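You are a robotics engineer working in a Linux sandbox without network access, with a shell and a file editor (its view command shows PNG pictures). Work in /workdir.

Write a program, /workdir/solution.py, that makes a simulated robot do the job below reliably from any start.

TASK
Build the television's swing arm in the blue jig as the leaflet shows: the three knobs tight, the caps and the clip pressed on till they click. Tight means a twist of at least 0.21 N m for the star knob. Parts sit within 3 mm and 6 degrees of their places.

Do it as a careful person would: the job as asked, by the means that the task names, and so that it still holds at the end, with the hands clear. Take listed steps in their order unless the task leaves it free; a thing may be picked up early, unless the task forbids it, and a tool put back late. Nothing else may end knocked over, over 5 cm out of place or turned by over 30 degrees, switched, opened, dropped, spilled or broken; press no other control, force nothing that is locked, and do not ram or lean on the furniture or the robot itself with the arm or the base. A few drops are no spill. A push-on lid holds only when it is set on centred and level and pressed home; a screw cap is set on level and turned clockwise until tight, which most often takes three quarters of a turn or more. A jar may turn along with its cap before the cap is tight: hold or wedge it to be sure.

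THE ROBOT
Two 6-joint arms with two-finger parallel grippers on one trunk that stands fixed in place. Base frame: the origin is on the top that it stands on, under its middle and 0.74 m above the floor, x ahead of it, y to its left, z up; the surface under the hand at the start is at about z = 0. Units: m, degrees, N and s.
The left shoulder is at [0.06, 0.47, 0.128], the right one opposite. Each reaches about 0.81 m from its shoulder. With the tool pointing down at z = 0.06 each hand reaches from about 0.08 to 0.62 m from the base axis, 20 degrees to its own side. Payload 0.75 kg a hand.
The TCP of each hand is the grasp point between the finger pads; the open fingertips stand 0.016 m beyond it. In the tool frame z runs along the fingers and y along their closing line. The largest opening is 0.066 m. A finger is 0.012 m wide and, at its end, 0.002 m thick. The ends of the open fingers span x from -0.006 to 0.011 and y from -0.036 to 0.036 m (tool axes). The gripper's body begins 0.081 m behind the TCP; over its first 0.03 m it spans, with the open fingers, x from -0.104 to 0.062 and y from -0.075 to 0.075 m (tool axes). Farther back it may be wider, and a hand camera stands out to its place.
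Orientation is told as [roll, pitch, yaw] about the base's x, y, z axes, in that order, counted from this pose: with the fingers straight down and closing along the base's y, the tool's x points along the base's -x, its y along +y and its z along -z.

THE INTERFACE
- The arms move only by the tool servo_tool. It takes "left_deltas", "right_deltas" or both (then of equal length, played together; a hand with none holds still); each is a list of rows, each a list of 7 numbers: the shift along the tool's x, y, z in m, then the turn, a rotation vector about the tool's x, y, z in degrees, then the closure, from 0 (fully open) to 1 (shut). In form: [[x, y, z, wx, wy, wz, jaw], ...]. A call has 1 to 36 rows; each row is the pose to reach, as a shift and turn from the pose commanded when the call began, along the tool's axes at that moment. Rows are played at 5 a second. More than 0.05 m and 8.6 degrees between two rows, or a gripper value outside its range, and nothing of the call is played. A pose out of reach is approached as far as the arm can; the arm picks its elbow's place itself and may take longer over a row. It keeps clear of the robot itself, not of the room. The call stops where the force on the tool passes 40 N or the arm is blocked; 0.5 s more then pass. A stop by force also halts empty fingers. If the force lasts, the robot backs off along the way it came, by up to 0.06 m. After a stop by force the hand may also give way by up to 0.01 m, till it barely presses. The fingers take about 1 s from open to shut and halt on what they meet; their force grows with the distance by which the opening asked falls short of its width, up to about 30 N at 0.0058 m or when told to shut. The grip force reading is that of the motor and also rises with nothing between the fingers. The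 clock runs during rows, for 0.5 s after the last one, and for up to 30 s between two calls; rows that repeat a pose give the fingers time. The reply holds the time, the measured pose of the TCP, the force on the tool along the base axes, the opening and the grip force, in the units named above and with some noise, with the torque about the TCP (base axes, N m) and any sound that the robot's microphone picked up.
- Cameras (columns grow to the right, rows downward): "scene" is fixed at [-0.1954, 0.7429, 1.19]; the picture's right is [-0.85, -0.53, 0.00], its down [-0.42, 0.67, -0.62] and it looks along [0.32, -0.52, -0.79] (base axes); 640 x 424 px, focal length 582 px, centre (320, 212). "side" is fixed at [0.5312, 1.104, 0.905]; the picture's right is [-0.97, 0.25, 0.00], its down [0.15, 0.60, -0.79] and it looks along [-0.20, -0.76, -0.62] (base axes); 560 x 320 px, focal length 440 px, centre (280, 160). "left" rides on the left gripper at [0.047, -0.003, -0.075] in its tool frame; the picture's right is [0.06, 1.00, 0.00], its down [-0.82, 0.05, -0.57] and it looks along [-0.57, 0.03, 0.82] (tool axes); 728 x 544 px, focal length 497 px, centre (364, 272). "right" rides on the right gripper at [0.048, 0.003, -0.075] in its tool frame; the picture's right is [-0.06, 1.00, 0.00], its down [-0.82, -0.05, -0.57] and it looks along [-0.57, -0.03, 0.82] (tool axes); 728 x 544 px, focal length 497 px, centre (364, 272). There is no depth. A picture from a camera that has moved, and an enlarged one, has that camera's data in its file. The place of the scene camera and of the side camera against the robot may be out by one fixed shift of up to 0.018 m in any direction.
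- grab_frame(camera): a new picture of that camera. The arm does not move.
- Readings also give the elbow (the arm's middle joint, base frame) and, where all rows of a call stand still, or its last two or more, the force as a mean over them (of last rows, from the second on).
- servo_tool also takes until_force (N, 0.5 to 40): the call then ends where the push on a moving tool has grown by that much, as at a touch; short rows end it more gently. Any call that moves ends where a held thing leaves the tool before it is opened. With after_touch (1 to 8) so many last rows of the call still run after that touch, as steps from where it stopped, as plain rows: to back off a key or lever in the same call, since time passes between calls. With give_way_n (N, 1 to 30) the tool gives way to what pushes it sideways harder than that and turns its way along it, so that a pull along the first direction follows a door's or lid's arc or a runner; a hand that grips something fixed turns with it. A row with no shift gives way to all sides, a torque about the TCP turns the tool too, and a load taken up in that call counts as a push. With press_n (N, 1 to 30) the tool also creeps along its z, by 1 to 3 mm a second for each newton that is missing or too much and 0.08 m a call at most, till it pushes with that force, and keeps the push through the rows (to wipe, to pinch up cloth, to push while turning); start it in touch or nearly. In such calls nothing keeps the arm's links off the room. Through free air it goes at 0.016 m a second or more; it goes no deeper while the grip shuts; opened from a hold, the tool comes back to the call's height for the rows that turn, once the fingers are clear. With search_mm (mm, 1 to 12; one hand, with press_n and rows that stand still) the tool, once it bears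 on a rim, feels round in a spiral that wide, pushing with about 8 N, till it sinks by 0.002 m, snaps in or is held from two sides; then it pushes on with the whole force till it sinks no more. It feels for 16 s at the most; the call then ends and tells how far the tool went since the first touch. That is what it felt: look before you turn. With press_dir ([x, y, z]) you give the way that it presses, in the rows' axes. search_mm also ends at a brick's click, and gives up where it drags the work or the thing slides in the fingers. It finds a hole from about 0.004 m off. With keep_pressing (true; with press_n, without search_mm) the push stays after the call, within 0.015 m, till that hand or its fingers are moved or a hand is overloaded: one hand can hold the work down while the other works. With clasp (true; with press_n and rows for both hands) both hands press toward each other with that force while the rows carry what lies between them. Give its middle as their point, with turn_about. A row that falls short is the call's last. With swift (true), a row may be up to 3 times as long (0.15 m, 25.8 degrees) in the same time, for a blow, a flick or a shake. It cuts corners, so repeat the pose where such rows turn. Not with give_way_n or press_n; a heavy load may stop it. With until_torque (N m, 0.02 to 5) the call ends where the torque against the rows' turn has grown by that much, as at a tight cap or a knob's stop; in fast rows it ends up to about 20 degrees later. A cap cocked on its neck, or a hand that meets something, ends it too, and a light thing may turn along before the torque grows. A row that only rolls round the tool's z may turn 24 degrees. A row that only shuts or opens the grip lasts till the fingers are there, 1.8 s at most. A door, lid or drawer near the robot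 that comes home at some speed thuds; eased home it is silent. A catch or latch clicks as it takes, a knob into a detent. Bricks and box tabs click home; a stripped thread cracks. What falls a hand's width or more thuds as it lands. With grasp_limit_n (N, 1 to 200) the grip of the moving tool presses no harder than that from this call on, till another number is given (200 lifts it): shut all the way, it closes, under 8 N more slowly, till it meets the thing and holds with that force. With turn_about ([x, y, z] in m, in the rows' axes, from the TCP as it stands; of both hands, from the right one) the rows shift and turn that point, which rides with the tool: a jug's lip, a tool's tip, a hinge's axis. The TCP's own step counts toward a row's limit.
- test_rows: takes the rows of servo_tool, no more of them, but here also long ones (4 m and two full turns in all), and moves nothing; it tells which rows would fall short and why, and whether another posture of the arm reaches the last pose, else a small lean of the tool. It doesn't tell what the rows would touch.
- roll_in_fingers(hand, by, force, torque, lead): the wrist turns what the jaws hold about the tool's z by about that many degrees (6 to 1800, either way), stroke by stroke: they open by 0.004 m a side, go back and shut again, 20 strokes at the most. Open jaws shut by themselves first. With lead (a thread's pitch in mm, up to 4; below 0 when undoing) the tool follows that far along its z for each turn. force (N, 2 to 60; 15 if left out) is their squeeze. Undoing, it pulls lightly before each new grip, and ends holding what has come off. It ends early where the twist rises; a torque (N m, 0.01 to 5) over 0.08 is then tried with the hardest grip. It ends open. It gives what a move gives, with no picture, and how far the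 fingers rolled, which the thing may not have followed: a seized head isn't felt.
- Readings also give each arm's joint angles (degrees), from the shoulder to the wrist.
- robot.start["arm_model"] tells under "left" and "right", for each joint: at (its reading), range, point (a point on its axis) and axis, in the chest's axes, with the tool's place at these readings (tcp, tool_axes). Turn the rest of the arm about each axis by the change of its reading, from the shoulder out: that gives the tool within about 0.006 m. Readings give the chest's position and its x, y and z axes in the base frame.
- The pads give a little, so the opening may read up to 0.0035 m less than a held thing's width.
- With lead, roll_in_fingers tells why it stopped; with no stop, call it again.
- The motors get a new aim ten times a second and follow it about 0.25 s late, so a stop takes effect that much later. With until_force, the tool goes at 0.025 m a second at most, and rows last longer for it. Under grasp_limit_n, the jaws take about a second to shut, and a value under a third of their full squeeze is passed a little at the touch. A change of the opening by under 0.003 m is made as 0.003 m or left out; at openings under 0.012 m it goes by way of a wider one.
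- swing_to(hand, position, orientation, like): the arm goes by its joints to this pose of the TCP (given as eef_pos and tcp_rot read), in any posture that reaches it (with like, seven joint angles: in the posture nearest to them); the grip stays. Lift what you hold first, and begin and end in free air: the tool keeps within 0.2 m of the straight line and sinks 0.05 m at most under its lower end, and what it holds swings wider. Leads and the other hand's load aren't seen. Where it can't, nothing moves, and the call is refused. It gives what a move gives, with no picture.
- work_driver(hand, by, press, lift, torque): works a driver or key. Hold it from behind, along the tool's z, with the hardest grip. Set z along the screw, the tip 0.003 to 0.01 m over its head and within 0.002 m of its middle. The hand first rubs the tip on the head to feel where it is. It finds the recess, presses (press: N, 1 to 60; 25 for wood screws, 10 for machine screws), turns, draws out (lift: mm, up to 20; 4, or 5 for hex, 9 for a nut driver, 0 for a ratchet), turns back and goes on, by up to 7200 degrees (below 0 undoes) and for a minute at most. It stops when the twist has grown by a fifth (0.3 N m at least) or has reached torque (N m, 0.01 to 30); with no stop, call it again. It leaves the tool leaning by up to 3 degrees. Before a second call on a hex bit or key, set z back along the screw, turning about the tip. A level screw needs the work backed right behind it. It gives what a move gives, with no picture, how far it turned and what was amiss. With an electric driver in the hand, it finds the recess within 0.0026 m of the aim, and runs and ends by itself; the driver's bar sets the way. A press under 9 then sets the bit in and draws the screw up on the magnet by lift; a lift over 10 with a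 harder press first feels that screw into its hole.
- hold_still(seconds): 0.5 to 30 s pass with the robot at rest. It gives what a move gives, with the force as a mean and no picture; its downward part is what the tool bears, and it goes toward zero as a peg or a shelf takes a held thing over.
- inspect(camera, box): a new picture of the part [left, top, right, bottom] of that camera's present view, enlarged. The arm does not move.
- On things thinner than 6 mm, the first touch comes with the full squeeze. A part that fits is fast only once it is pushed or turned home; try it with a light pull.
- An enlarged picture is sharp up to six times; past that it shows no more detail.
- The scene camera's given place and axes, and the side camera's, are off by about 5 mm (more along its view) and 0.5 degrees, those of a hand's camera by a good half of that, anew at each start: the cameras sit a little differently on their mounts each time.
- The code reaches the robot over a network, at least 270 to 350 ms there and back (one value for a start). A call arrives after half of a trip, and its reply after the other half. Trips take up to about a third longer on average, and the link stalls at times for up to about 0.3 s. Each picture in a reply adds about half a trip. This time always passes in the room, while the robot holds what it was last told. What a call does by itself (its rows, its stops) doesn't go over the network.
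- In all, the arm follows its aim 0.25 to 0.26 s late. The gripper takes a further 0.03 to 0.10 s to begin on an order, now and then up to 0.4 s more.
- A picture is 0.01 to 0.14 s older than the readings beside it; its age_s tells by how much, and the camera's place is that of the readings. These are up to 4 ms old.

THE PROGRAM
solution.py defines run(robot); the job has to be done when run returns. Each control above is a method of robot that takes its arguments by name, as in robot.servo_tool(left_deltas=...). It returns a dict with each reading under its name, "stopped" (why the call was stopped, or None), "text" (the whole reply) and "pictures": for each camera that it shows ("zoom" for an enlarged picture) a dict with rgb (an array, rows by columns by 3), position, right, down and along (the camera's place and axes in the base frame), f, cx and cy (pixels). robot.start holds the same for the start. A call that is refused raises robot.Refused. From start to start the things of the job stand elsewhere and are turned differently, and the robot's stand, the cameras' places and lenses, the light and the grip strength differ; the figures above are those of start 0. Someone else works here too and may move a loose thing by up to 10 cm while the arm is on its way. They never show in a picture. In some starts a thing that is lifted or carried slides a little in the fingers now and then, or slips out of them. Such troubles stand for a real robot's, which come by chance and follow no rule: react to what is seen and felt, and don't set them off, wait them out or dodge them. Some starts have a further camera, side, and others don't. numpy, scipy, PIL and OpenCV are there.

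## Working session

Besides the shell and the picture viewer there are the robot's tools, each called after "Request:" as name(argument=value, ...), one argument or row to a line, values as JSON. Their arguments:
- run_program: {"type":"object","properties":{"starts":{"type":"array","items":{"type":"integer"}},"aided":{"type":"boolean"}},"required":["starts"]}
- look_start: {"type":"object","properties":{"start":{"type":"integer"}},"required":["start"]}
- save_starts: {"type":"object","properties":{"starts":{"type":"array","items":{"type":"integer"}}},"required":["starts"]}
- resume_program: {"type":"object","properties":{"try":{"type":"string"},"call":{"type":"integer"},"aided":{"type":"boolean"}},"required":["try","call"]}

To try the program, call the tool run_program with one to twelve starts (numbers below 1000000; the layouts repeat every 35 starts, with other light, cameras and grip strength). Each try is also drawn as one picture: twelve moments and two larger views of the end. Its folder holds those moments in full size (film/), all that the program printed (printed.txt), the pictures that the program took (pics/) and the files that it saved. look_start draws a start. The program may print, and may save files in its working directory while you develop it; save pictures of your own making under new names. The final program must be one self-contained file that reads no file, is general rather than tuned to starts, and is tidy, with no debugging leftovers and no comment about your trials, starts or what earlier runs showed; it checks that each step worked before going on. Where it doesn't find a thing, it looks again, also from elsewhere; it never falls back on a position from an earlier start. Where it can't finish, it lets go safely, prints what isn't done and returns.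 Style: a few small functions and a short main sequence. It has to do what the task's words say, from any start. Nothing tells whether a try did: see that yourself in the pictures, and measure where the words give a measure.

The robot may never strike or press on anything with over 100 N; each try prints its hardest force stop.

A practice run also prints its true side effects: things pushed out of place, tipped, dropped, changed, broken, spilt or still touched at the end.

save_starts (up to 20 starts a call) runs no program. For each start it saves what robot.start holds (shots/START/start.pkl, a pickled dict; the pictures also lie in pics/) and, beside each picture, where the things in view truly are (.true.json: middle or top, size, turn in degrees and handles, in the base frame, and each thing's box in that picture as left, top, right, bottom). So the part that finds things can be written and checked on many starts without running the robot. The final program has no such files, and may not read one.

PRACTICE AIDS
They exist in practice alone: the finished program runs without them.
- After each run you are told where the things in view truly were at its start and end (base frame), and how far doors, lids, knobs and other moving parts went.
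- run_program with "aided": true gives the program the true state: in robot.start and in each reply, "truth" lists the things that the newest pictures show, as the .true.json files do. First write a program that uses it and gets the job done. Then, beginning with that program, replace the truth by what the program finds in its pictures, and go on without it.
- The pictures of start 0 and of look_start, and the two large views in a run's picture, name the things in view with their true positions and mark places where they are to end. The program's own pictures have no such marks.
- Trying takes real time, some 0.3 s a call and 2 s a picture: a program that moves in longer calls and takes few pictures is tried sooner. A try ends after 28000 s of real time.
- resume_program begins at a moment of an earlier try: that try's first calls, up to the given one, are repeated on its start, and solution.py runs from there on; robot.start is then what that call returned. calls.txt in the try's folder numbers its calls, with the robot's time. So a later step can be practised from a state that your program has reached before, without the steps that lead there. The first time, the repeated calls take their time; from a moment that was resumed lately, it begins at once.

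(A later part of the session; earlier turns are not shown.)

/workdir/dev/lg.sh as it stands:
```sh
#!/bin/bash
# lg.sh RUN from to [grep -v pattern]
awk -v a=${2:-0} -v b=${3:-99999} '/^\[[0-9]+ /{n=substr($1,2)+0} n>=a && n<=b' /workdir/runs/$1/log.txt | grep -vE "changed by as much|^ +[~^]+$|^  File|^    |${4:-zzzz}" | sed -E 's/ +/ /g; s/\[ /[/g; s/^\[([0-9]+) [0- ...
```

Request:
run_program(
  starts=[12,3,0,8,7],
  aided=true,
)

```text
start 12: the program ran to its end; ended at 2052 s after 881 calls; force stops 0; side effects: none; picture: runs/017_start12/film.png
truly, at the start (base frame, m): nylon washer middle [0.251, -0.441, 0.02], turned 86.0 degrees; flanged bush middle [0.448, -0.335, 0.012], turned -34.0 degrees; long arm middle [0.109, -0.217, 0.035], turned -93.0 degrees; steel washer middle [0.315, -0.446, 0.02], turned 86.0 degrees; nylon washer middle [0.246, -0.505, 0.02], turned 86.0 degrees; flanged bush middle [0.479, -0.441, 0.012], turned 45.0 degrees; short arm middle [0.429, 0.073, 0.035], turned -2.0 degrees; steel washer middle [0.31, -0.51, 0.02], turned 86.0 degrees; nylon washer middle [0.241, -0.568, 0.02], turned 86.0 degrees; flanged bush middle [0.426, -0.503, 0.012], turned 10.0 degrees; swivel head middle [0.104, 0.29, 0.02], turned 4.0 degrees; steel washer middle [0.305, -0.573, 0.02], turned 86.0 degrees; television plate middle [0.157, 0.147, 0.013], turned 4.0 degrees; star knob middle [0.402, -0.235, 0.009], turned 12.0 degrees; star knob middle [0.439, -0.578, 0.009], turned 22.0 degrees; star knob middle [0.405, -0.708, 0.009], turned -12.0 degrees
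truly, at the end (base frame, m): nylon washer middle [0.289, -0.016, 0.036], turned -120.0 degrees; flanged bush middle [0.254, -0.181, 0.078], turned -23.0 degrees; long arm middle [0.271, -0.113, 0.078], turned -104.0 degrees; steel washer middle [0.28, -0.072, 0.068], turned 85.0 degrees; nylon washer middle [0.255, -0.18, 0.065], turned 124.0 degrees; flanged bush middle [0.288, -0.045, 0.053], turned 128.0 degrees; short arm middle [0.278, -0.23, 0.106], turned -63.0 degrees; steel washer middle [0.254, -0.181, 0.094], turned 81.0 degrees; nylon washer middle [0.288, -0.046, 0.039], turned -61.0 degrees; flanged bush middle [0.404, -0.262, 0.011], turned -74.0 degrees; swivel head middle [0.104, 0.29, 0.02], turned 4.0 degrees; steel washer middle [0.398, -0.509, 0.014], turned -151.0 degrees; television plate middle [0.157, 0.147, 0.013], turned 4.0 degrees; star knob middle [0.405, -0.23, 0.009], turned 23.0 degrees; star knob middle [0.254, -0.182, 0.109], turned -20.0 degrees; star knob middle [0.288, -0.045, 0.073], turned -104.0 degrees

start 3: the program ran to its end; ended at 1318 s after 559 calls; force stops 2, the hardest at 40 N; side effects: none; picture: runs/017_start3/film.png
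truly, at the start (base frame, m): nylon washer middle [0.255, -0.441, 0.02], turned 74.0 degrees; flanged bush middle [0.427, -0.522, 0.012], turned 40.0 degrees; long arm middle [0.144, 0.049, 0.035], turned -144.0 degrees; steel washer middle [0.317, -0.458, 0.02], turned 74.0 degrees; nylon washer middle [0.237, -0.502, 0.02], turned 74.0 degrees; flanged bush middle [0.465, -0.45, 0.012], turned 78.0 degrees; short arm middle [0.106, 0.242, 0.035], turned 77.0 degrees; steel washer middle [0.299, -0.52, 0.02], turned 74.0 degrees; nylon washer middle [0.22, -0.564, 0.02], turned 74.0 degrees; flanged bush middle [0.535, -0.541, 0.012], turned -115.0 degrees; swivel head middle [0.255, 0.27, 0.02], turned 75.0 degrees; steel washer middle [0.282, -0.581, 0.02], turned 74.0 degrees; television plate middle [0.553, 0.167, 0.017], turned 105.0 degrees; star knob middle [0.214, -0.243, 0.009], turned 88.0 degrees; star knob middle [0.436, -0.207, 0.009], turned 148.0 degrees; star knob middle [0.478, -0.374, 0.009], turned 167.0 degrees
truly, at the end (base frame, m): nylon washer middle [0.338, 0.006, 0.036], turned -178.0 degrees; long arm middle [0.322, -0.062, 0.076], turned -104.0 degrees; steel washer middle [0.353, -0.229, 0.124], turned 64.0 degrees; flanged bush middle [0.338, 0.005, 0.05], turned 118.0 degrees; short arm middle [0.329, -0.179, 0.106], turned -64.0 degrees; steel washer middle [0.338, 0.004, 0.065], turned 144.0 degrees; swivel head middle [0.337, -0.242, 0.119], turned -139.0 degrees; steel washer middle [0.305, -0.13, 0.094], turned -170.0 degrees; television plate middle [0.399, -0.375, 0.011], turned 24.0 degrees; star knob middle [0.338, 0.005, 0.075], turned -116.0 degrees; star knob middle [0.353, -0.228, 0.134], turned -175.0 degrees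; star knob middle [0.305, -0.13, 0.105], turned 156.0 degrees; lock cap middle [0.499, -0.028, 0.008], turned -113.0 degrees; lock cap middle [0.182, -0.184, 0.008], turned 99.0 degrees; cable clip middle [0.206, -0.115, 0.008], turned -69.0 degrees; peg board middle [0.262, -0.511, 0.012], turned -106.0 degrees

start 0: the program ran to its end; ended at 1104 s after 418 calls; force stops 0; side effects: none; picture: runs/017_start0/film.png
truly, at the start (base frame, m): nylon washer middle [0.25, -0.27, 0.02], turned 62.0 degrees; flanged bush middle [0.343, -0.49, 0.012], turned 7.0 degrees; long arm middle [0.586, 0.289, 0.035], turned 99.0 degrees; steel washer middle [0.307, -0.3, 0.02], turned 62.0 degrees; nylon washer middle [0.22, -0.326, 0.02], turned 62.0 degrees; flanged bush middle [0.458, -0.178, 0.012], turned 41.0 degrees; short arm middle [0.215, 0.295, 0.035], turned 178.0 degrees; steel washer middle [0.276, -0.357, 0.02], turned 62.0 degrees; nylon washer middle [0.19, -0.383, 0.02], turned 62.0 degrees; flanged bush middle [0.438, -0.411, 0.012], turned -56.0 degrees; swivel head middle [0.203, 0.452, 0.02], turned 8.0 degrees; steel washer middle [0.246, -0.413, 0.02], turned 62.0 degrees; television plate middle [0.348, 0.418, 0.013], turned -131.0 degrees; star knob middle [0.645, -0.355, 0.009], turned 171.0 degrees; star knob middle [0.459, -0.24, 0.009], turned -14.0 degrees; star knob middle [0.425, -0.493, 0.009], turned -52.0 degrees
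truly, at the end (base frame, m): nylon washer middle [0.246, -0.273, 0.02], turned 62.0 degrees; flanged bush middle [0.343, -0.49, 0.012], turned 7.0 degrees; long arm middle [0.322, 0.037, 0.076], turned -104.0 degrees; steel washer middle [0.339, 0.105, 0.065], turned -88.0 degrees; nylon washer middle [0.339, 0.105, 0.036], turned 99.0 degrees; flanged bush middle [0.339, 0.105, 0.049], turned 46.0 degrees; short arm middle [0.215, 0.295, 0.035], turned 178.0 degrees; steel washer middle [0.273, -0.359, 0.02], turned 63.0 degrees; nylon washer middle [0.187, -0.387, 0.02], turned 62.0 degrees; flanged bush middle [0.438, -0.411, 0.012], turned -56.0 degrees; swivel head middle [0.203, 0.452, 0.02], turned 8.0 degrees; steel washer middle [0.244, -0.416, 0.02], turned 63.0 degrees; television plate middle [0.348, 0.418, 0.013], turned -131.0 degrees; star knob middle [0.645, -0.355, 0.009], turned 171.0 degrees; star knob middle [0.338, 0.105, 0.078], turned 65.0 degrees; star knob middle [0.451, 0.102, 0.009], turned 98.0 degrees

start 8: the program ran to its end; ended at 1610 s after 700 calls; force stops 1, the hardest at 40 N; side effects: none; picture: runs/017_start8/film.png
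truly, at the start (base frame, m): nylon washer middle [0.268, -0.211, 0.02], turned 95.0 degrees; flanged bush middle [0.092, -0.349, 0.012], turned -174.0 degrees; long arm middle [0.31, 0.459, 0.035], turned -178.0 degrees; steel washer middle [0.332, -0.205, 0.02], turned 95.0 degrees; nylon washer middle [0.274, -0.275, 0.02], turned 95.0 degrees; flanged bush middle [0.372, -0.429, 0.012], turned -110.0 degrees; short arm middle [0.199, 0.343, 0.035], turned -4.0 degrees; steel washer middle [0.338, -0.269, 0.02], turned 95.0 degrees; nylon washer middle [0.28, -0.338, 0.02], turned 95.0 degrees; flanged bush middle [0.442, -0.136, 0.012], turned 96.0 degrees; swivel head middle [0.334, 0.556, 0.02], turned 85.0 degrees; steel washer middle [0.344, -0.332, 0.02], turned 95.0 degrees; television plate middle [0.586, 0.481, 0.015], turned -178.0 degrees; star knob middle [0.642, -0.297, 0.009], turned 23.0 degrees; star knob middle [0.468, -0.224, 0.009], turned -116.0 degrees; star knob middle [0.514, -0.111, 0.009], turned 147.0 degrees
truly, at the end (base frame, m): nylon washer middle [0.269, 0.086, 0.014], turned 96.0 degrees; flanged bush middle [0.092, -0.349, 0.012], turned -174.0 degrees; long arm middle [0.321, 0.136, 0.076], turned -105.0 degrees; steel washer middle [0.312, 0.121, 0.065], turned -167.0 degrees; nylon washer middle [0.303, 0.069, 0.065], turned 94.0 degrees; short arm middle [0.328, 0.02, 0.106], turned -64.0 degrees; steel washer middle [0.336, -0.271, 0.02], turned 95.0 degrees; nylon washer middle [0.338, 0.205, 0.036], turned 164.0 degrees; flanged bush middle [0.338, 0.205, 0.049], turned 154.0 degrees; swivel head middle [0.334, 0.556, 0.02], turned 85.0 degrees; steel washer middle [0.338, 0.204, 0.065], turned 65.0 degrees; television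 plate middle [0.586, 0.481, 0.015], turned -178.0 degrees; star knob middle [0.642, -0.297, 0.009], turned 23.0 degrees; star knob middle [0.338, 0.205, 0.079], turned 64.0 degrees; star knob middle [0.303, 0.069, 0.105], turned 157.0 degrees; lock cap middle [0.386, 0.311, 0.008], turned 7.0 degrees

start 7: the program ran to its end; ended at 1508 s after 597 calls; force stops 3, the hardest at 40 N; side effects: none; picture: runs/017_start7/film.png
truly, at the start (base frame, m): nylon washer middle [0.213, -0.214, 0.02], turned 97.0 degrees; flanged bush middle [0.483, -0.358, 0.012], turned -113.0 degrees; long arm middle [0.339, 0.34, 0.035], turned 6.0 degrees; steel washer middle [0.277, -0.207, 0.02], turned 97.0 degrees; nylon washer middle [0.221, -0.278, 0.02], turned 97.0 degrees; flanged bush middle [0.463, -0.04, 0.012], turned 67.0 degrees; short arm middle [0.109, 0.26, 0.035], turned -85.0 degrees; steel washer middle [0.285, -0.27, 0.02], turned 97.0 degrees; nylon washer middle [0.229, -0.341, 0.02], turned 97.0 degrees; flanged bush middle [0.425, -0.131, 0.012], turned -23.0 degrees; swivel head middle [0.535, 0.4, 0.02], turned -56.0 degrees; steel washer middle [0.292, -0.334, 0.02], turned 97.0 degrees; television plate middle [0.425, 0.207, 0.013], turned -94.0 degrees; star knob middle [0.39, -0.07, 0.009], turned 95.0 degrees; star knob middle [0.43, -0.201, 0.009], turned 65.0 degrees; star knob middle [0.096, -0.207, 0.009], turned 138.0 degrees
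truly, at the end (base frame, m): nylon washer middle [0.303, -0.03, 0.095], turned 101.0 degrees; flanged bush middle [0.254, 0.069, 0.079], turned -48.0 degrees; long arm middle [0.27, 0.137, 0.077], turned -104.0 degrees; steel washer middle [0.303, -0.03, 0.124], turned 45.0 degrees; nylon washer middle [0.254, 0.069, 0.065], turned 132.0 degrees; flanged bush middle [0.287, 0.205, 0.05], turned 30.0 degrees; short arm middle [0.279, 0.019, 0.106], turned -63.0 degrees; steel washer middle [0.253, 0.068, 0.094], turned 123.0 degrees; nylon washer middle [0.288, 0.206, 0.036], turned 126.0 degrees; flanged bush middle [0.303, -0.03, 0.108], turned 9.0 degrees; swivel head middle [0.287, -0.043, 0.119], turned -139.0 degrees; steel washer middle [0.288, 0.205, 0.065], turned 122.0 degrees; television plate middle [0.398, 0.314, 0.013], turned -134.0 degrees; star knob middle [0.303, -0.03, 0.134], turned 113.0 degrees; star knob middle [0.253, 0.069, 0.105], turned -11.0 degrees; star knob middle [0.288, 0.205, 0.077], turned -15.0 degrees
```

```bash
cd /workdir; for s in 12 3 0 8 7; do echo == $s; dev/lg.sh 017_start$s | grep -E "DOWN|TROUBLE|SOUND|Error|Trouble|clicks" | cut -c1-110; done
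```

```text
== 12
77 DOWN nylon washer 0 [-0.4 18.5 9.5 25.9 1.5 -1.5]
78 TROUBLE the nylon washer has got lost
156 DOWN nylon washer 3 [0.1 -0.3 5.3 -2.3 2.3 -0.3]
176 DOWN bush 3 [0.3 0.3 2. 1.2 -0.4 0. ]
199 DOWN long arm 0 [-0.4 0.2 1.6 1.5 -1.7 0.1]
221 DOWN steel washer 0 [2.1 8.4 -6.9 -16.5 4. -0.3]
229 DOWN steel washer 2 [-0.8 -3. 0.3 0.5 1. 1.6]
249 DOWN knob 2 [-0.4 0.4 5.2 4.6 -0.7 2.1]
322 DOWN nylon washer 0 [-1.2 -2.3 26.3 -18.3 3.2 -0.8]
335 DOWN nylon washer 0 [0. -2.1 7.2 -9.4 3.6 1.1]
347 DOWN nylon washer 0 [1. -5.1 -9.3 5.2 -1.5 1.3]
347 TROUBLE the nylon washer does not go on
352 TROUBLE the nylon washer has got lost
427 DOWN nylon washer 3 [0.3 -0.4 2.2 -5.1 1.4 0.7]
438 TROUBLE the bush has got lost
459 DOWN bush 2 [0.1 -0.3 -1.1 0.8 -0. 0.1]
506 DOWN short arm 0 [-2.7 3.9 8.4 4. -0.9 0.6]
513 DOWN short arm 2 [0.2 -0.6 8.9 4. 1.8 0.4]
520 DOWN short arm 2 [-0.2 -0.3 2.5 0.5 -0.2 0.2]
531 SOUND heard: thud
531 TROUBLE the steel washer has got lost
611 DOWN steel washer 0 [0.1 -1.6 5.9 -15.2 -6. -1.9]
630 DOWN knob 2 [-0.4 -0.9 9.3 2.9 -3.5 2.5]
706 TROUBLE no nylon washer is in sight
708 TROUBLE the nylon washer has got lost
770 TROUBLE the nylon washer has got lost
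878 TROUBLE no nylon washer is in sight
881 TROUBLE the nylon washer has got lost
== 3
70 DOWN nylon washer 3 [0.1 0.1 0.4 7.6 -0.1 0.2]
87 DOWN bush 2 [-0.4 -0.3 3. 0.1 -0.2 0.1]
106 DOWN long arm 3 [0.8 0. 0.6 0.1 -0.9 -0.5]
129 DOWN steel washer 3 [-1. -1.9 5.7 -10.7 4.5 0.1]
148 DOWN knob 2 [-0.4 0.7 9.7 3.5 -1.2 -0.5]
148 TROUBLE the right hand does not reach
149 TROUBLE the right arm is held up
153 TROUBLE the knob has got lost
177 DOWN knob 2 [0. 0.9 9.5 3.8 -1.3 -0.2]
228 DOWN nylon washer 2 [0.3 -0.5 4. -1.1 0.6 0.2]
247 DOWN bush 2 [-0. -0.1 -1.2 0. 0.5 0.1]
282 DOWN short arm 2 [-0.9 -0.1 8.1 4.3 2. -0.6]
291 DOWN short arm 3 [0.2 0. -2.5 -1.1 -0.5 -0.4]
310 DOWN steel washer 2 [-0.6 -0.2 0.5 0.2 0.3 0.1]
327 DOWN knob 2 [0.2 -0.6 8.8 1.7 -2.5 -0. ]
378 DOWN nylon washer 2 [0.7 -0. -0.1 -0.3 0. -0.2]
394 DOWN bush 2 [-0.8 -1. -0.1 0.1 -0.4 -0.3]
431 DOWN swivel head 3 [0.4 -0.1 2.4 -0.8 0.7 -0.5]
449 DOWN steel washer 2 [-0.5 0.8 1.6 -0.1 -0.4 0.1]
474 DOWN knob 0 [-3.5 -0.3 9.8 3. -3.5 0.1]
548 TROUBLE the right hand does not reach
552 TROUBLE the plate has got lost
559 TROUBLE no hand can bring the plate to its place
559 TROUBLE no hand can bring the plate to its place
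559 TROUBLE no hand can bring the plate to its place
<run_path>.Trouble: no hand can bring the plate to its place
== 0
91 DOWN nylon washer 3 [0.3 0.1 0.9 1.2 -0.2 0.5]
111 DOWN bush 3 [-0.9 0.3 1. 0.7 -0.4 -1.4]
137 DOWN long arm 3 [-0.3 -1.1 -0.5 -0.2 0.2 -0.1]
172 DOWN steel washer 2 [-0.4 -0.5 -0.4 -1.6 0. -0.2]
209 DOWN knob 3 [-1.6 1.1 11. 0.3 1.9 6. ]
230 TROUBLE the knob has got lost
325 DOWN knob 0 [-2.2 0.3 25.7 -3. -0.8 3.4]
340 DOWN knob 0 [3. -2.8 26.2 -3.2 -3.3 2.3]
353 DOWN knob 0 [-3.1 1.5 25.3 -3.7 -2.1 0.2]
353 TROUBLE the knob does not go on
357 TROUBLE the knob has got lost
385 DOWN knob 0 [2.5 -4.5 25.3 -3.4 -1.2 -5. ]
400 DOWN knob 0 [-0.1 -0.9 24.4 -1.6 2.5 0.4]
414 DOWN knob 0 [-3.5 0.3 25.9 -2.4 2.8 0.7]
414 TROUBLE the knob does not go on
418 TROUBLE the knob has got lost
== 8
78 TROUBLE the nylon washer has got lost
168 DOWN nylon washer 2 [-0.9 0.5 0.8 0.3 0.2 -0.1]
181 TROUBLE the bush has got lost
210 TROUBLE the bush has got lost
234 DOWN bush 3 [1.1 -0.2 -0.7 -0.9 0.3 -0.5]
254 DOWN long arm 3 [0.7 -0.4 17.6 8. -3.3 -0.1]
264 DOWN long arm 3 [-0.2 2.6 -1.8 -0.9 1.3 0.1]
296 DOWN steel washer 2 [-1.3 -0.1 0. -0.8 0.6 -0.2]
332 DOWN knob 2 [-0.4 1.1 12. -1.2 -2.4 -0.4]
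379 DOWN nylon washer 0 [-0.4 2.4 5.1 2.5 -0.4 -3.2]
385 TROUBLE the bush has got lost
410 DOWN bush 3 [-0.4 -0.7 2.5 -2.5 2.1 1. ]
431 DOWN short arm 3 [-1.3 1.9 0.6 -0. 0.3 0.1]
455 DOWN steel washer 0 [1.5 -0.8 6.1 -11.5 -5.1 3.1]
467 DOWN steel washer 0 [2.4 2.8 -6.5 1. -1.1 0.7]
503 DOWN knob 3 [1.2 -4. 8.1 -3.9 -0.9 5.1]
512 DOWN knob 3 [0.9 -1.7 7.5 3.5 -0.9 2.3]
600 TROUBLE no nylon washer is in sight
650 TROUBLE no nylon washer is in sight
700 TROUBLE no nylon washer is in sight
700 TROUBLE no hand can bring the nylon washer to its place
700 TROUBLE no hand can bring the nylon washer to its place
<run_path>.Trouble: no hand can bring the nylon washer to its place
== 7
87 DOWN nylon washer 2 [0.2 -0.9 -0.2 0.1 -0.2 -0. ]
106 DOWN bush 2 [0.3 -1. -1.7 -0.3 0. 0.2]
127 DOWN long arm 3 [-0.4 -2.1 -1.3 -0.1 0.2 -0.1]
164 DOWN steel washer 2 [-0.4 0.7 0.8 -1.2 0.2 -0.2]
202 DOWN knob 2 [-0.5 0.4 9.7 -0.1 2.1 -0.3]
256 DOWN nylon washer 2 [0.1 -0.5 2.6 -0.1 -0.1 -0.1]
274 DOWN bush 2 [-0.1 -0.1 1.5 0.2 -0.2 -0. ]
297 DOWN short arm 3 [-1.9 1.2 2.6 1.4 1.1 0.7]
317 DOWN steel washer 2 [0.3 -1.6 2.6 -0. -0.6 -0.2]
353 DOWN knob 2 [-0.6 0.1 9.8 -4.7 -0.4 -3. ]
410 DOWN nylon washer 0 [-1.2 2.5 5.7 3.8 -3.1 -2.2]
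434 DOWN bush 0 [-1. -2.6 1.1 0.4 -0.5 -0. ]
455 DOWN swivel head 2 [0.5 0.7 0.2 -0.2 -0.1 0.3]
477 DOWN steel washer 3 [1. 0.5 -1.8 2.5 -2. -0. ]
494 DOWN knob 2 [0.8 1. 8.8 1.9 -2.9 -2.5]
553 DOWN plate 0 [-6.5 -1.4 38. -2.6 -6.9 -3.6]
568 DOWN plate 0 [-8.5 -9.4 46.4 -7.6 3.2 -4.5]
583 DOWN plate 0 [2.8 -7.2 40.2 -7.8 2.4 2.2]
583 TROUBLE the plate does not go on
588 TROUBLE the plate has got lost
597 TROUBLE no hand can bring the plate to its place
597 TROUBLE no hand can bring the plate to its place
597 TROUBLE no hand can bring the plate to its place
<run_path>.Trouble: no hand can bring the plate to its place
```

```bash
cd /workdir; wc -l src/*.py; cat src/10_geom.py src/40_hand.py
```

```text
   92 src/10_geom.py
  132 src/20_shape.py
  150 src/25_parts.py
  165 src/30_vision.py
  192 src/40_hand.py
   86 src/50_calibrate.py
  140 src/55_search.py
  205 src/60_cell.py
  202 src/70_handle.py
 1364 total
"""Builds the television's swing arm in its jig."""
import collections
import copy
import functools
import itertools

import cv2
import numpy as np
from scipy import ndimage
from scipy.optimize import least_squares
from scipy.spatial import ConvexHull
from scipy.spatial.transform import Rotation

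MM = 1e-3
UNITS = np.array([MM, MM, MM, 1, 1, 1])
UP = np.array([0., 0., 1.])
inv, norm = np.linalg.inv, np.linalg.norm


class Trouble(Exception):
    """A step did not work out."""


class Lost(Trouble):
    """A thing is not where it was believed to be."""

    def __init__(self, thing):
        super().__init__(f"the {thing.name} has got lost")
        self.thing = thing


# ---------------------------------------------------------------- poses

def shift(x=0., y=0., z=0.):
    pose = np.eye(4)
    pose[:3, 3] = x, y, z
    return pose


def turn(x=0., y=0., z=0.):
    """The pose of a rotation vector in degrees."""
    pose = np.eye(4)
    pose[:3, :3] = cv2.Rodrigues(np.radians([x, y, z], dtype=float))[0]
    return pose


def at(x=0., y=0., z=0., yaw=0.):
    """A level pose, in millimetres and degrees."""
    return shift(x * MM, y * MM, z * MM) @ turn(z=yaw)


def carry(pose, points):
    return points @ pose[:3, :3].T + pose[:3, 3]


def rotation_of(pose):
    return Rotation.from_matrix(pose[:3, :3]).as_rotvec(degrees=True)


def yaw_of(pose):
    return np.degrees(np.arctan2(pose[1, 0], pose[0, 0]))


def nudged(pose, step):
    """The pose shifted (m) and turned about its own origin (degrees), along the base axes."""
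    out = turn(*step[3:]) @ pose
    out[:3, 3] = pose[:3, 3] + step[:3]
    return out


def gap(pose, goal):
    """The step that nudges pose onto goal."""
    return np.r_[goal[:3, 3] - pose[:3, 3], rotation_of(goal @ inv(pose))]


def unit(vectors):
    return vectors / (norm(vectors, axis=-1, keepdims=True) + 1e-12)


def wrapped(angle, period=360.):
    return (angle + period / 2) % period - period / 2


def second(pair):
    return pair[1]


def circle(count):
    angles = (np.arange(count) + .5) * 2 * np.pi / count
    return np.c_[np.cos(angles), np.sin(angles), np.zeros(count)]


# ---------------------------------------------------------------- the arms

DOWN = turn(y=180)
TIP, PAD = at(4, 0, 15.5), at(2.5, 0, 10.5)
OPEN, HIGH = .066, .26
UPPER_ARM, FOREARM, WRIST = (.05955, .3), .3, .1997
JOINT_RANGE = np.array([[-140, -75, 24, -165, 12, -170], [140, 66, 160, 165, 122, 170]])
TRAIL = np.array([[.17, 1.5, .35, .2, .7, .15], [-.17, .1, -.55, -.2, .1, -.15]])  # turning back, turning on
JOINT_STEP = np.array([5., 3.5, 5., 8., 8., 8.])


def forward(joints):
    """The tool's pose from the shoulder."""
    waist, shoulder, elbow, roll, bend, twist = joints
    return (turn(z=waist) @ turn(y=shoulder) @ shift(UPPER_ARM[0], 0, UPPER_ARM[1]) @ turn(y=elbow - 90)
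            @ shift(FOREARM) @ turn(x=roll) @ turn(y=bend) @ turn(x=twist) @ shift(WRIST) @ turn(y=90))


def inverse(pose):
    """The joint angles for a tool pose from the shoulder; out of reach, the elbow comes out straight."""
    wrist = pose[:3, 3] - WRIST * pose[:3, 2]
    upper, crank, span = np.hypot(*UPPER_ARM), np.arctan2(*UPPER_ARM), norm(wrist)
    spread = np.arccos(np.clip([(upper ** 2 + span ** 2 - FOREARM ** 2) / (2 * upper * span),
                                (upper ** 2 + FOREARM ** 2 - span ** 2) / (2 * upper * FOREARM)], -1, 1))
    waist, shoulder, elbow = np.degrees([np.arctan2(wrist[1], wrist[0]),
                                         np.arctan2(norm(wrist[:2]), wrist[2]) - spread[0] - crank,
                                         np.pi - spread[1] + crank])
    rest = turn(y=90 - shoulder - elbow) @ turn(z=-waist) @ pose
    return np.r_[waist, shoulder, elbow, np.degrees([np.arctan2(rest[1, 2], -rest[2, 2]),
                                                     np.arccos(np.clip(rest[0, 2], -1, 1)),
                                                     np.arctan2(rest[0, 1], -rest[0, 0])])]


class Hand:
    """One arm. Poses are true ones: the readings put right by the arm's flaws."""

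    def __init__(self, robot, side):
        self.robot, self.side = robot, side
        self.shoulder = np.add(robot.start["chest position"], robot.start["arm_model"][side]["point"][1])
        self.flaws, self.cast = np.zeros(12), np.ones(3)
        self.home = shift(.3, self.shoulder[1] * .95, HIGH) @ DOWN
        self.part = self.held = self.gripped = None
        self.opening, self.clicks = OPEN, 0
        self.note(robot.start)
        self.aim = self.joints - (0, 0, 0, 0, .4, 0)
        picture = robot.grab_frame(camera=side)["pictures"][side]
        self.eye = self.mount = inv(shift(*self.shoulder) @ forward(self.joints)) @ View(picture).pose

    def note(self, reply):
        pose = shift(*(reply[self.side + "_eef_pos"] - self.shoulder))
        pose[:3, :3] = Rotation.from_euler("xyz", reply[self.side + "_tcp_rot"], degrees=True).as_matrix()
        self.joints, self.width = inverse(pose @ DOWN), reply[self.side + "_width"]
        self.force = np.array(reply[self.side + "_ft_force"])  #D
        self.twist = reply[self.side + "_moment"][2]
        self.clicks += "click" in reply["text"]
        return reply

    def pose_at(self, joints):
        return shift(*(self.shoulder + self.flaws[6:9] * MM)) @ forward(joints + self.flaws[:6])

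    def joints_for(self, pose):
        return inverse(shift(*-(self.shoulder + self.flaws[6:9] * MM)) @ pose) - self.flaws[:6]

    @property
    def pose(self):
        return self.pose_at(self.joints)

    @property
    def away(self):
        return norm(gap(self.pose, self.home)[:3]) > .05

    def oddness(self):
        """The flaws, and the error that they leave at rest, in units of what is usual."""
        rest = inverse(shift(.3, 0, .08) @ DOWN)
        error = (forward(rest + self.flaws[:6]) - forward(rest))[:3, 3] / MM + self.flaws[6:9]
        return np.r_[self.flaws[:6] / (.7, .7, .7, 3, 3, 3), error / 4, self.flaws[9:] / .4]

    def leeway(self, pose):
        """The degrees left to the nearest joint limit at this pose; below zero it is out of reach."""
        joints = self.joints_for(pose)
        return min((joints - JOINT_RANGE[0]).min(), (JOINT_RANGE[1] - joints).min())

    def raised(self, pose, height):
        """The pose lifted to the height, and drawn in as far as the arm's reach asks."""
        inward = unit((self.shoulder - pose[:3, 3]) * (1, 1, 0))
        poses = [shift(*(UP * max(height - pose[2, 3], 0) + inward * pull)) @ pose for pull in np.arange(0, .2, .005)]
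        return next((lifted for lifted in poses if self.leeway(lifted) >= min(0, self.leeway(pose))), pose)

    def look(self):
        view = View(self.robot.grab_frame(camera=self.side)["pictures"][self.side])
        view.joints = self.joints = inverse(shift(*-self.shoulder) @ view.pose @ inv(self.mount))
        view.hand, view.fingers = self, finger_shape(self.width, .8)
        return self.placed(view)

    def placed(self, view):
        """Gives a picture of this hand the camera pose that is now believed in."""
        tool = self.pose_at(view.joints)
        view.pose, view.screens = tool @ turn(*self.flaws[9:]) @ self.eye, [Thing("fingers", tool, view.fingers)]
        return view

    def play(self, aims, **options):
        """One call of servo_tool through these joint angles."""
        back = inv(forward(self.aim))
        rows = [[*gap(np.eye(4), back @ forward(aim)).tolist(), float(1 - self.opening / OPEN)] for aim in aims]
        reply = self.note(self.robot.servo_tool(**{self.side + "_deltas": rows}, **options))
        self.aim = self.joints if reply["stopped"] else aims[-1]
        if self.part:
            self.part.move_to(self.pose @ self.held)
            if "left the tool" in reply["text"] or self.width < self.gripped - .006:
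                thing, self.part = self.part, None
                raise Lost(thing)
        return reply

    def line(self, start, goal):
        count = int(max(abs(gap(start, goal)) / ([.015] * 3 + [5] * 3))) + 1
        return [self.joints_for(nudged(start, gap(start, goal) * k / count)) for k in range(1, count + 1)]

    def rows_along(self, route, pace):
        """Aims that lead through the route's joint angles, easing in and out, and ahead of the joints' friction."""
        route = np.array([self.joints, *route])
        leads = [self.aim - self.joints]
        for step in np.diff(route, axis=0):
            share = np.minimum(abs(step) / .3, 1)
            leads.append(leads[-1] * (1 - share) - share * np.where(step > 0, TRAIL[1], TRAIL[0]))
        aims = route + leads
        poses = [forward(aim) for aim in aims]
        steps = np.array([gap(a, b) for a, b in zip(poses, poses[1:])])
        cost = np.c_[abs(np.diff(aims, axis=0)) / JOINT_STEP, norm(steps[:, :3], axis=1) / .042,
                     norm(steps[:, 3:], axis=1) / 7.8].max(1) + 1e-6
        ease = np.arange(int(cost.sum() / pace + min(2.9, 1 + cost.sum() / pace))) + 1
        speeds = np.minimum(np.minimum(ease, ease[::-1]), 2.5)
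        marks = np.cumsum(speeds) / speeds.sum() * cost.sum()
        return np.array([np.interp(marks, np.r_[0, np.cumsum(cost)], column) for column in aims.T]).T, leads[-1]

    def follow(self, route, pace=1., free=True):
        """Goes through the route; tells whether no stop came. A free move also shows where the aim truly lies."""
        aims, lead = self.rows_along(route, pace)
        for first in range(0, len(aims), 21):
            if self.play(aims[first:first + 21])["stopped"]:
                return False
        if free:
            trailing = np.isclose(-lead, TRAIL, atol=.02).any(0) & (pace < .3)
            self.aim = np.where(trailing, self.joints + lead, np.clip(self.aim, *(self.joints - TRAIL)))
        return True

    def swing(self, goal):
        """Goes to the pose by the joints."""
        if not any(self.follow(np.linspace(self.joints, self.joints_for(goal), 13)[1:], pace) for pace in (1, .5, .3)):
            raise Trouble(f"the {self.side} arm is held up")

    def glide(self, goal, pace=.5, free=True):
        """Goes straight to the pose."""
        if self.leeway(goal) < -4:
            raise Trouble(f"the {self.side} hand does not reach")
        return self.follow(self.line(self.pose, goal), pace, free)

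    def descend(self, goal, heights):
        """Comes down over the pose in stages, each of which makes up for the last one's miss."""
        for height in heights:
            self.glide(shift(z=height) @ goal, .2)
            LOG('  stage', round(height / MM), g6(goal, self.pose))  #D
        for allowed in (.8 * MM, 1.3 * MM):
            miss = gap(goal, self.pose)
            if norm(miss[:2]) > allowed:
                self.glide(shift(*.3 * miss[:2], min(miss[2], heights[-1])) @ goal, .2)
                LOG('  again', g6(goal, self.pose))  #D

    def lower(self, depth, force):
        """Goes straight down by the depth, or until it bears with about that force."""
        aims = [inverse(shift(z=-down) @ forward(self.aim)) for down in np.linspace(0, depth, int(abs(depth) / .004) + 2)]
        self.play(aims[1:], until_force=force)

    def press(self, force, seconds=2., **options):
        """Pushes straight down; then a rise that ends at its first touch of load takes the push off."""
        direction = -forward(self.aim)[2, :3]
        reply = self.play([self.aim] * int(5 * seconds), press_n=force, press_dir=direction.tolist(), **options)
        LOG('  pressed', self.pose[:3, 3] * 1000, self.force, reply.get(self.side + '_mean force'))  #D
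        for _ in range(4):
            if not reply["stopped"]:
                reply = self.play([inverse(shift(z=.008) @ forward(self.aim))], until_force=.5)
                LOG('  eased', self.pose[:3, 3] * 1000, self.force)  #D

    def roll(self, angle, step=20., **options):
        """Turns the hand clockwise about its own axis. Gives the reply."""
        return self.play(np.linspace(self.aim, self.aim + (0, 0, 0, 0, 0, angle), int(abs(angle) / step) + 2)[1:], **options)

    def set_jaws(self, opening, **options):
        self.opening = min(max(opening, 0.), OPEN)
        self.play([self.aim], **options)
        return self.width
```

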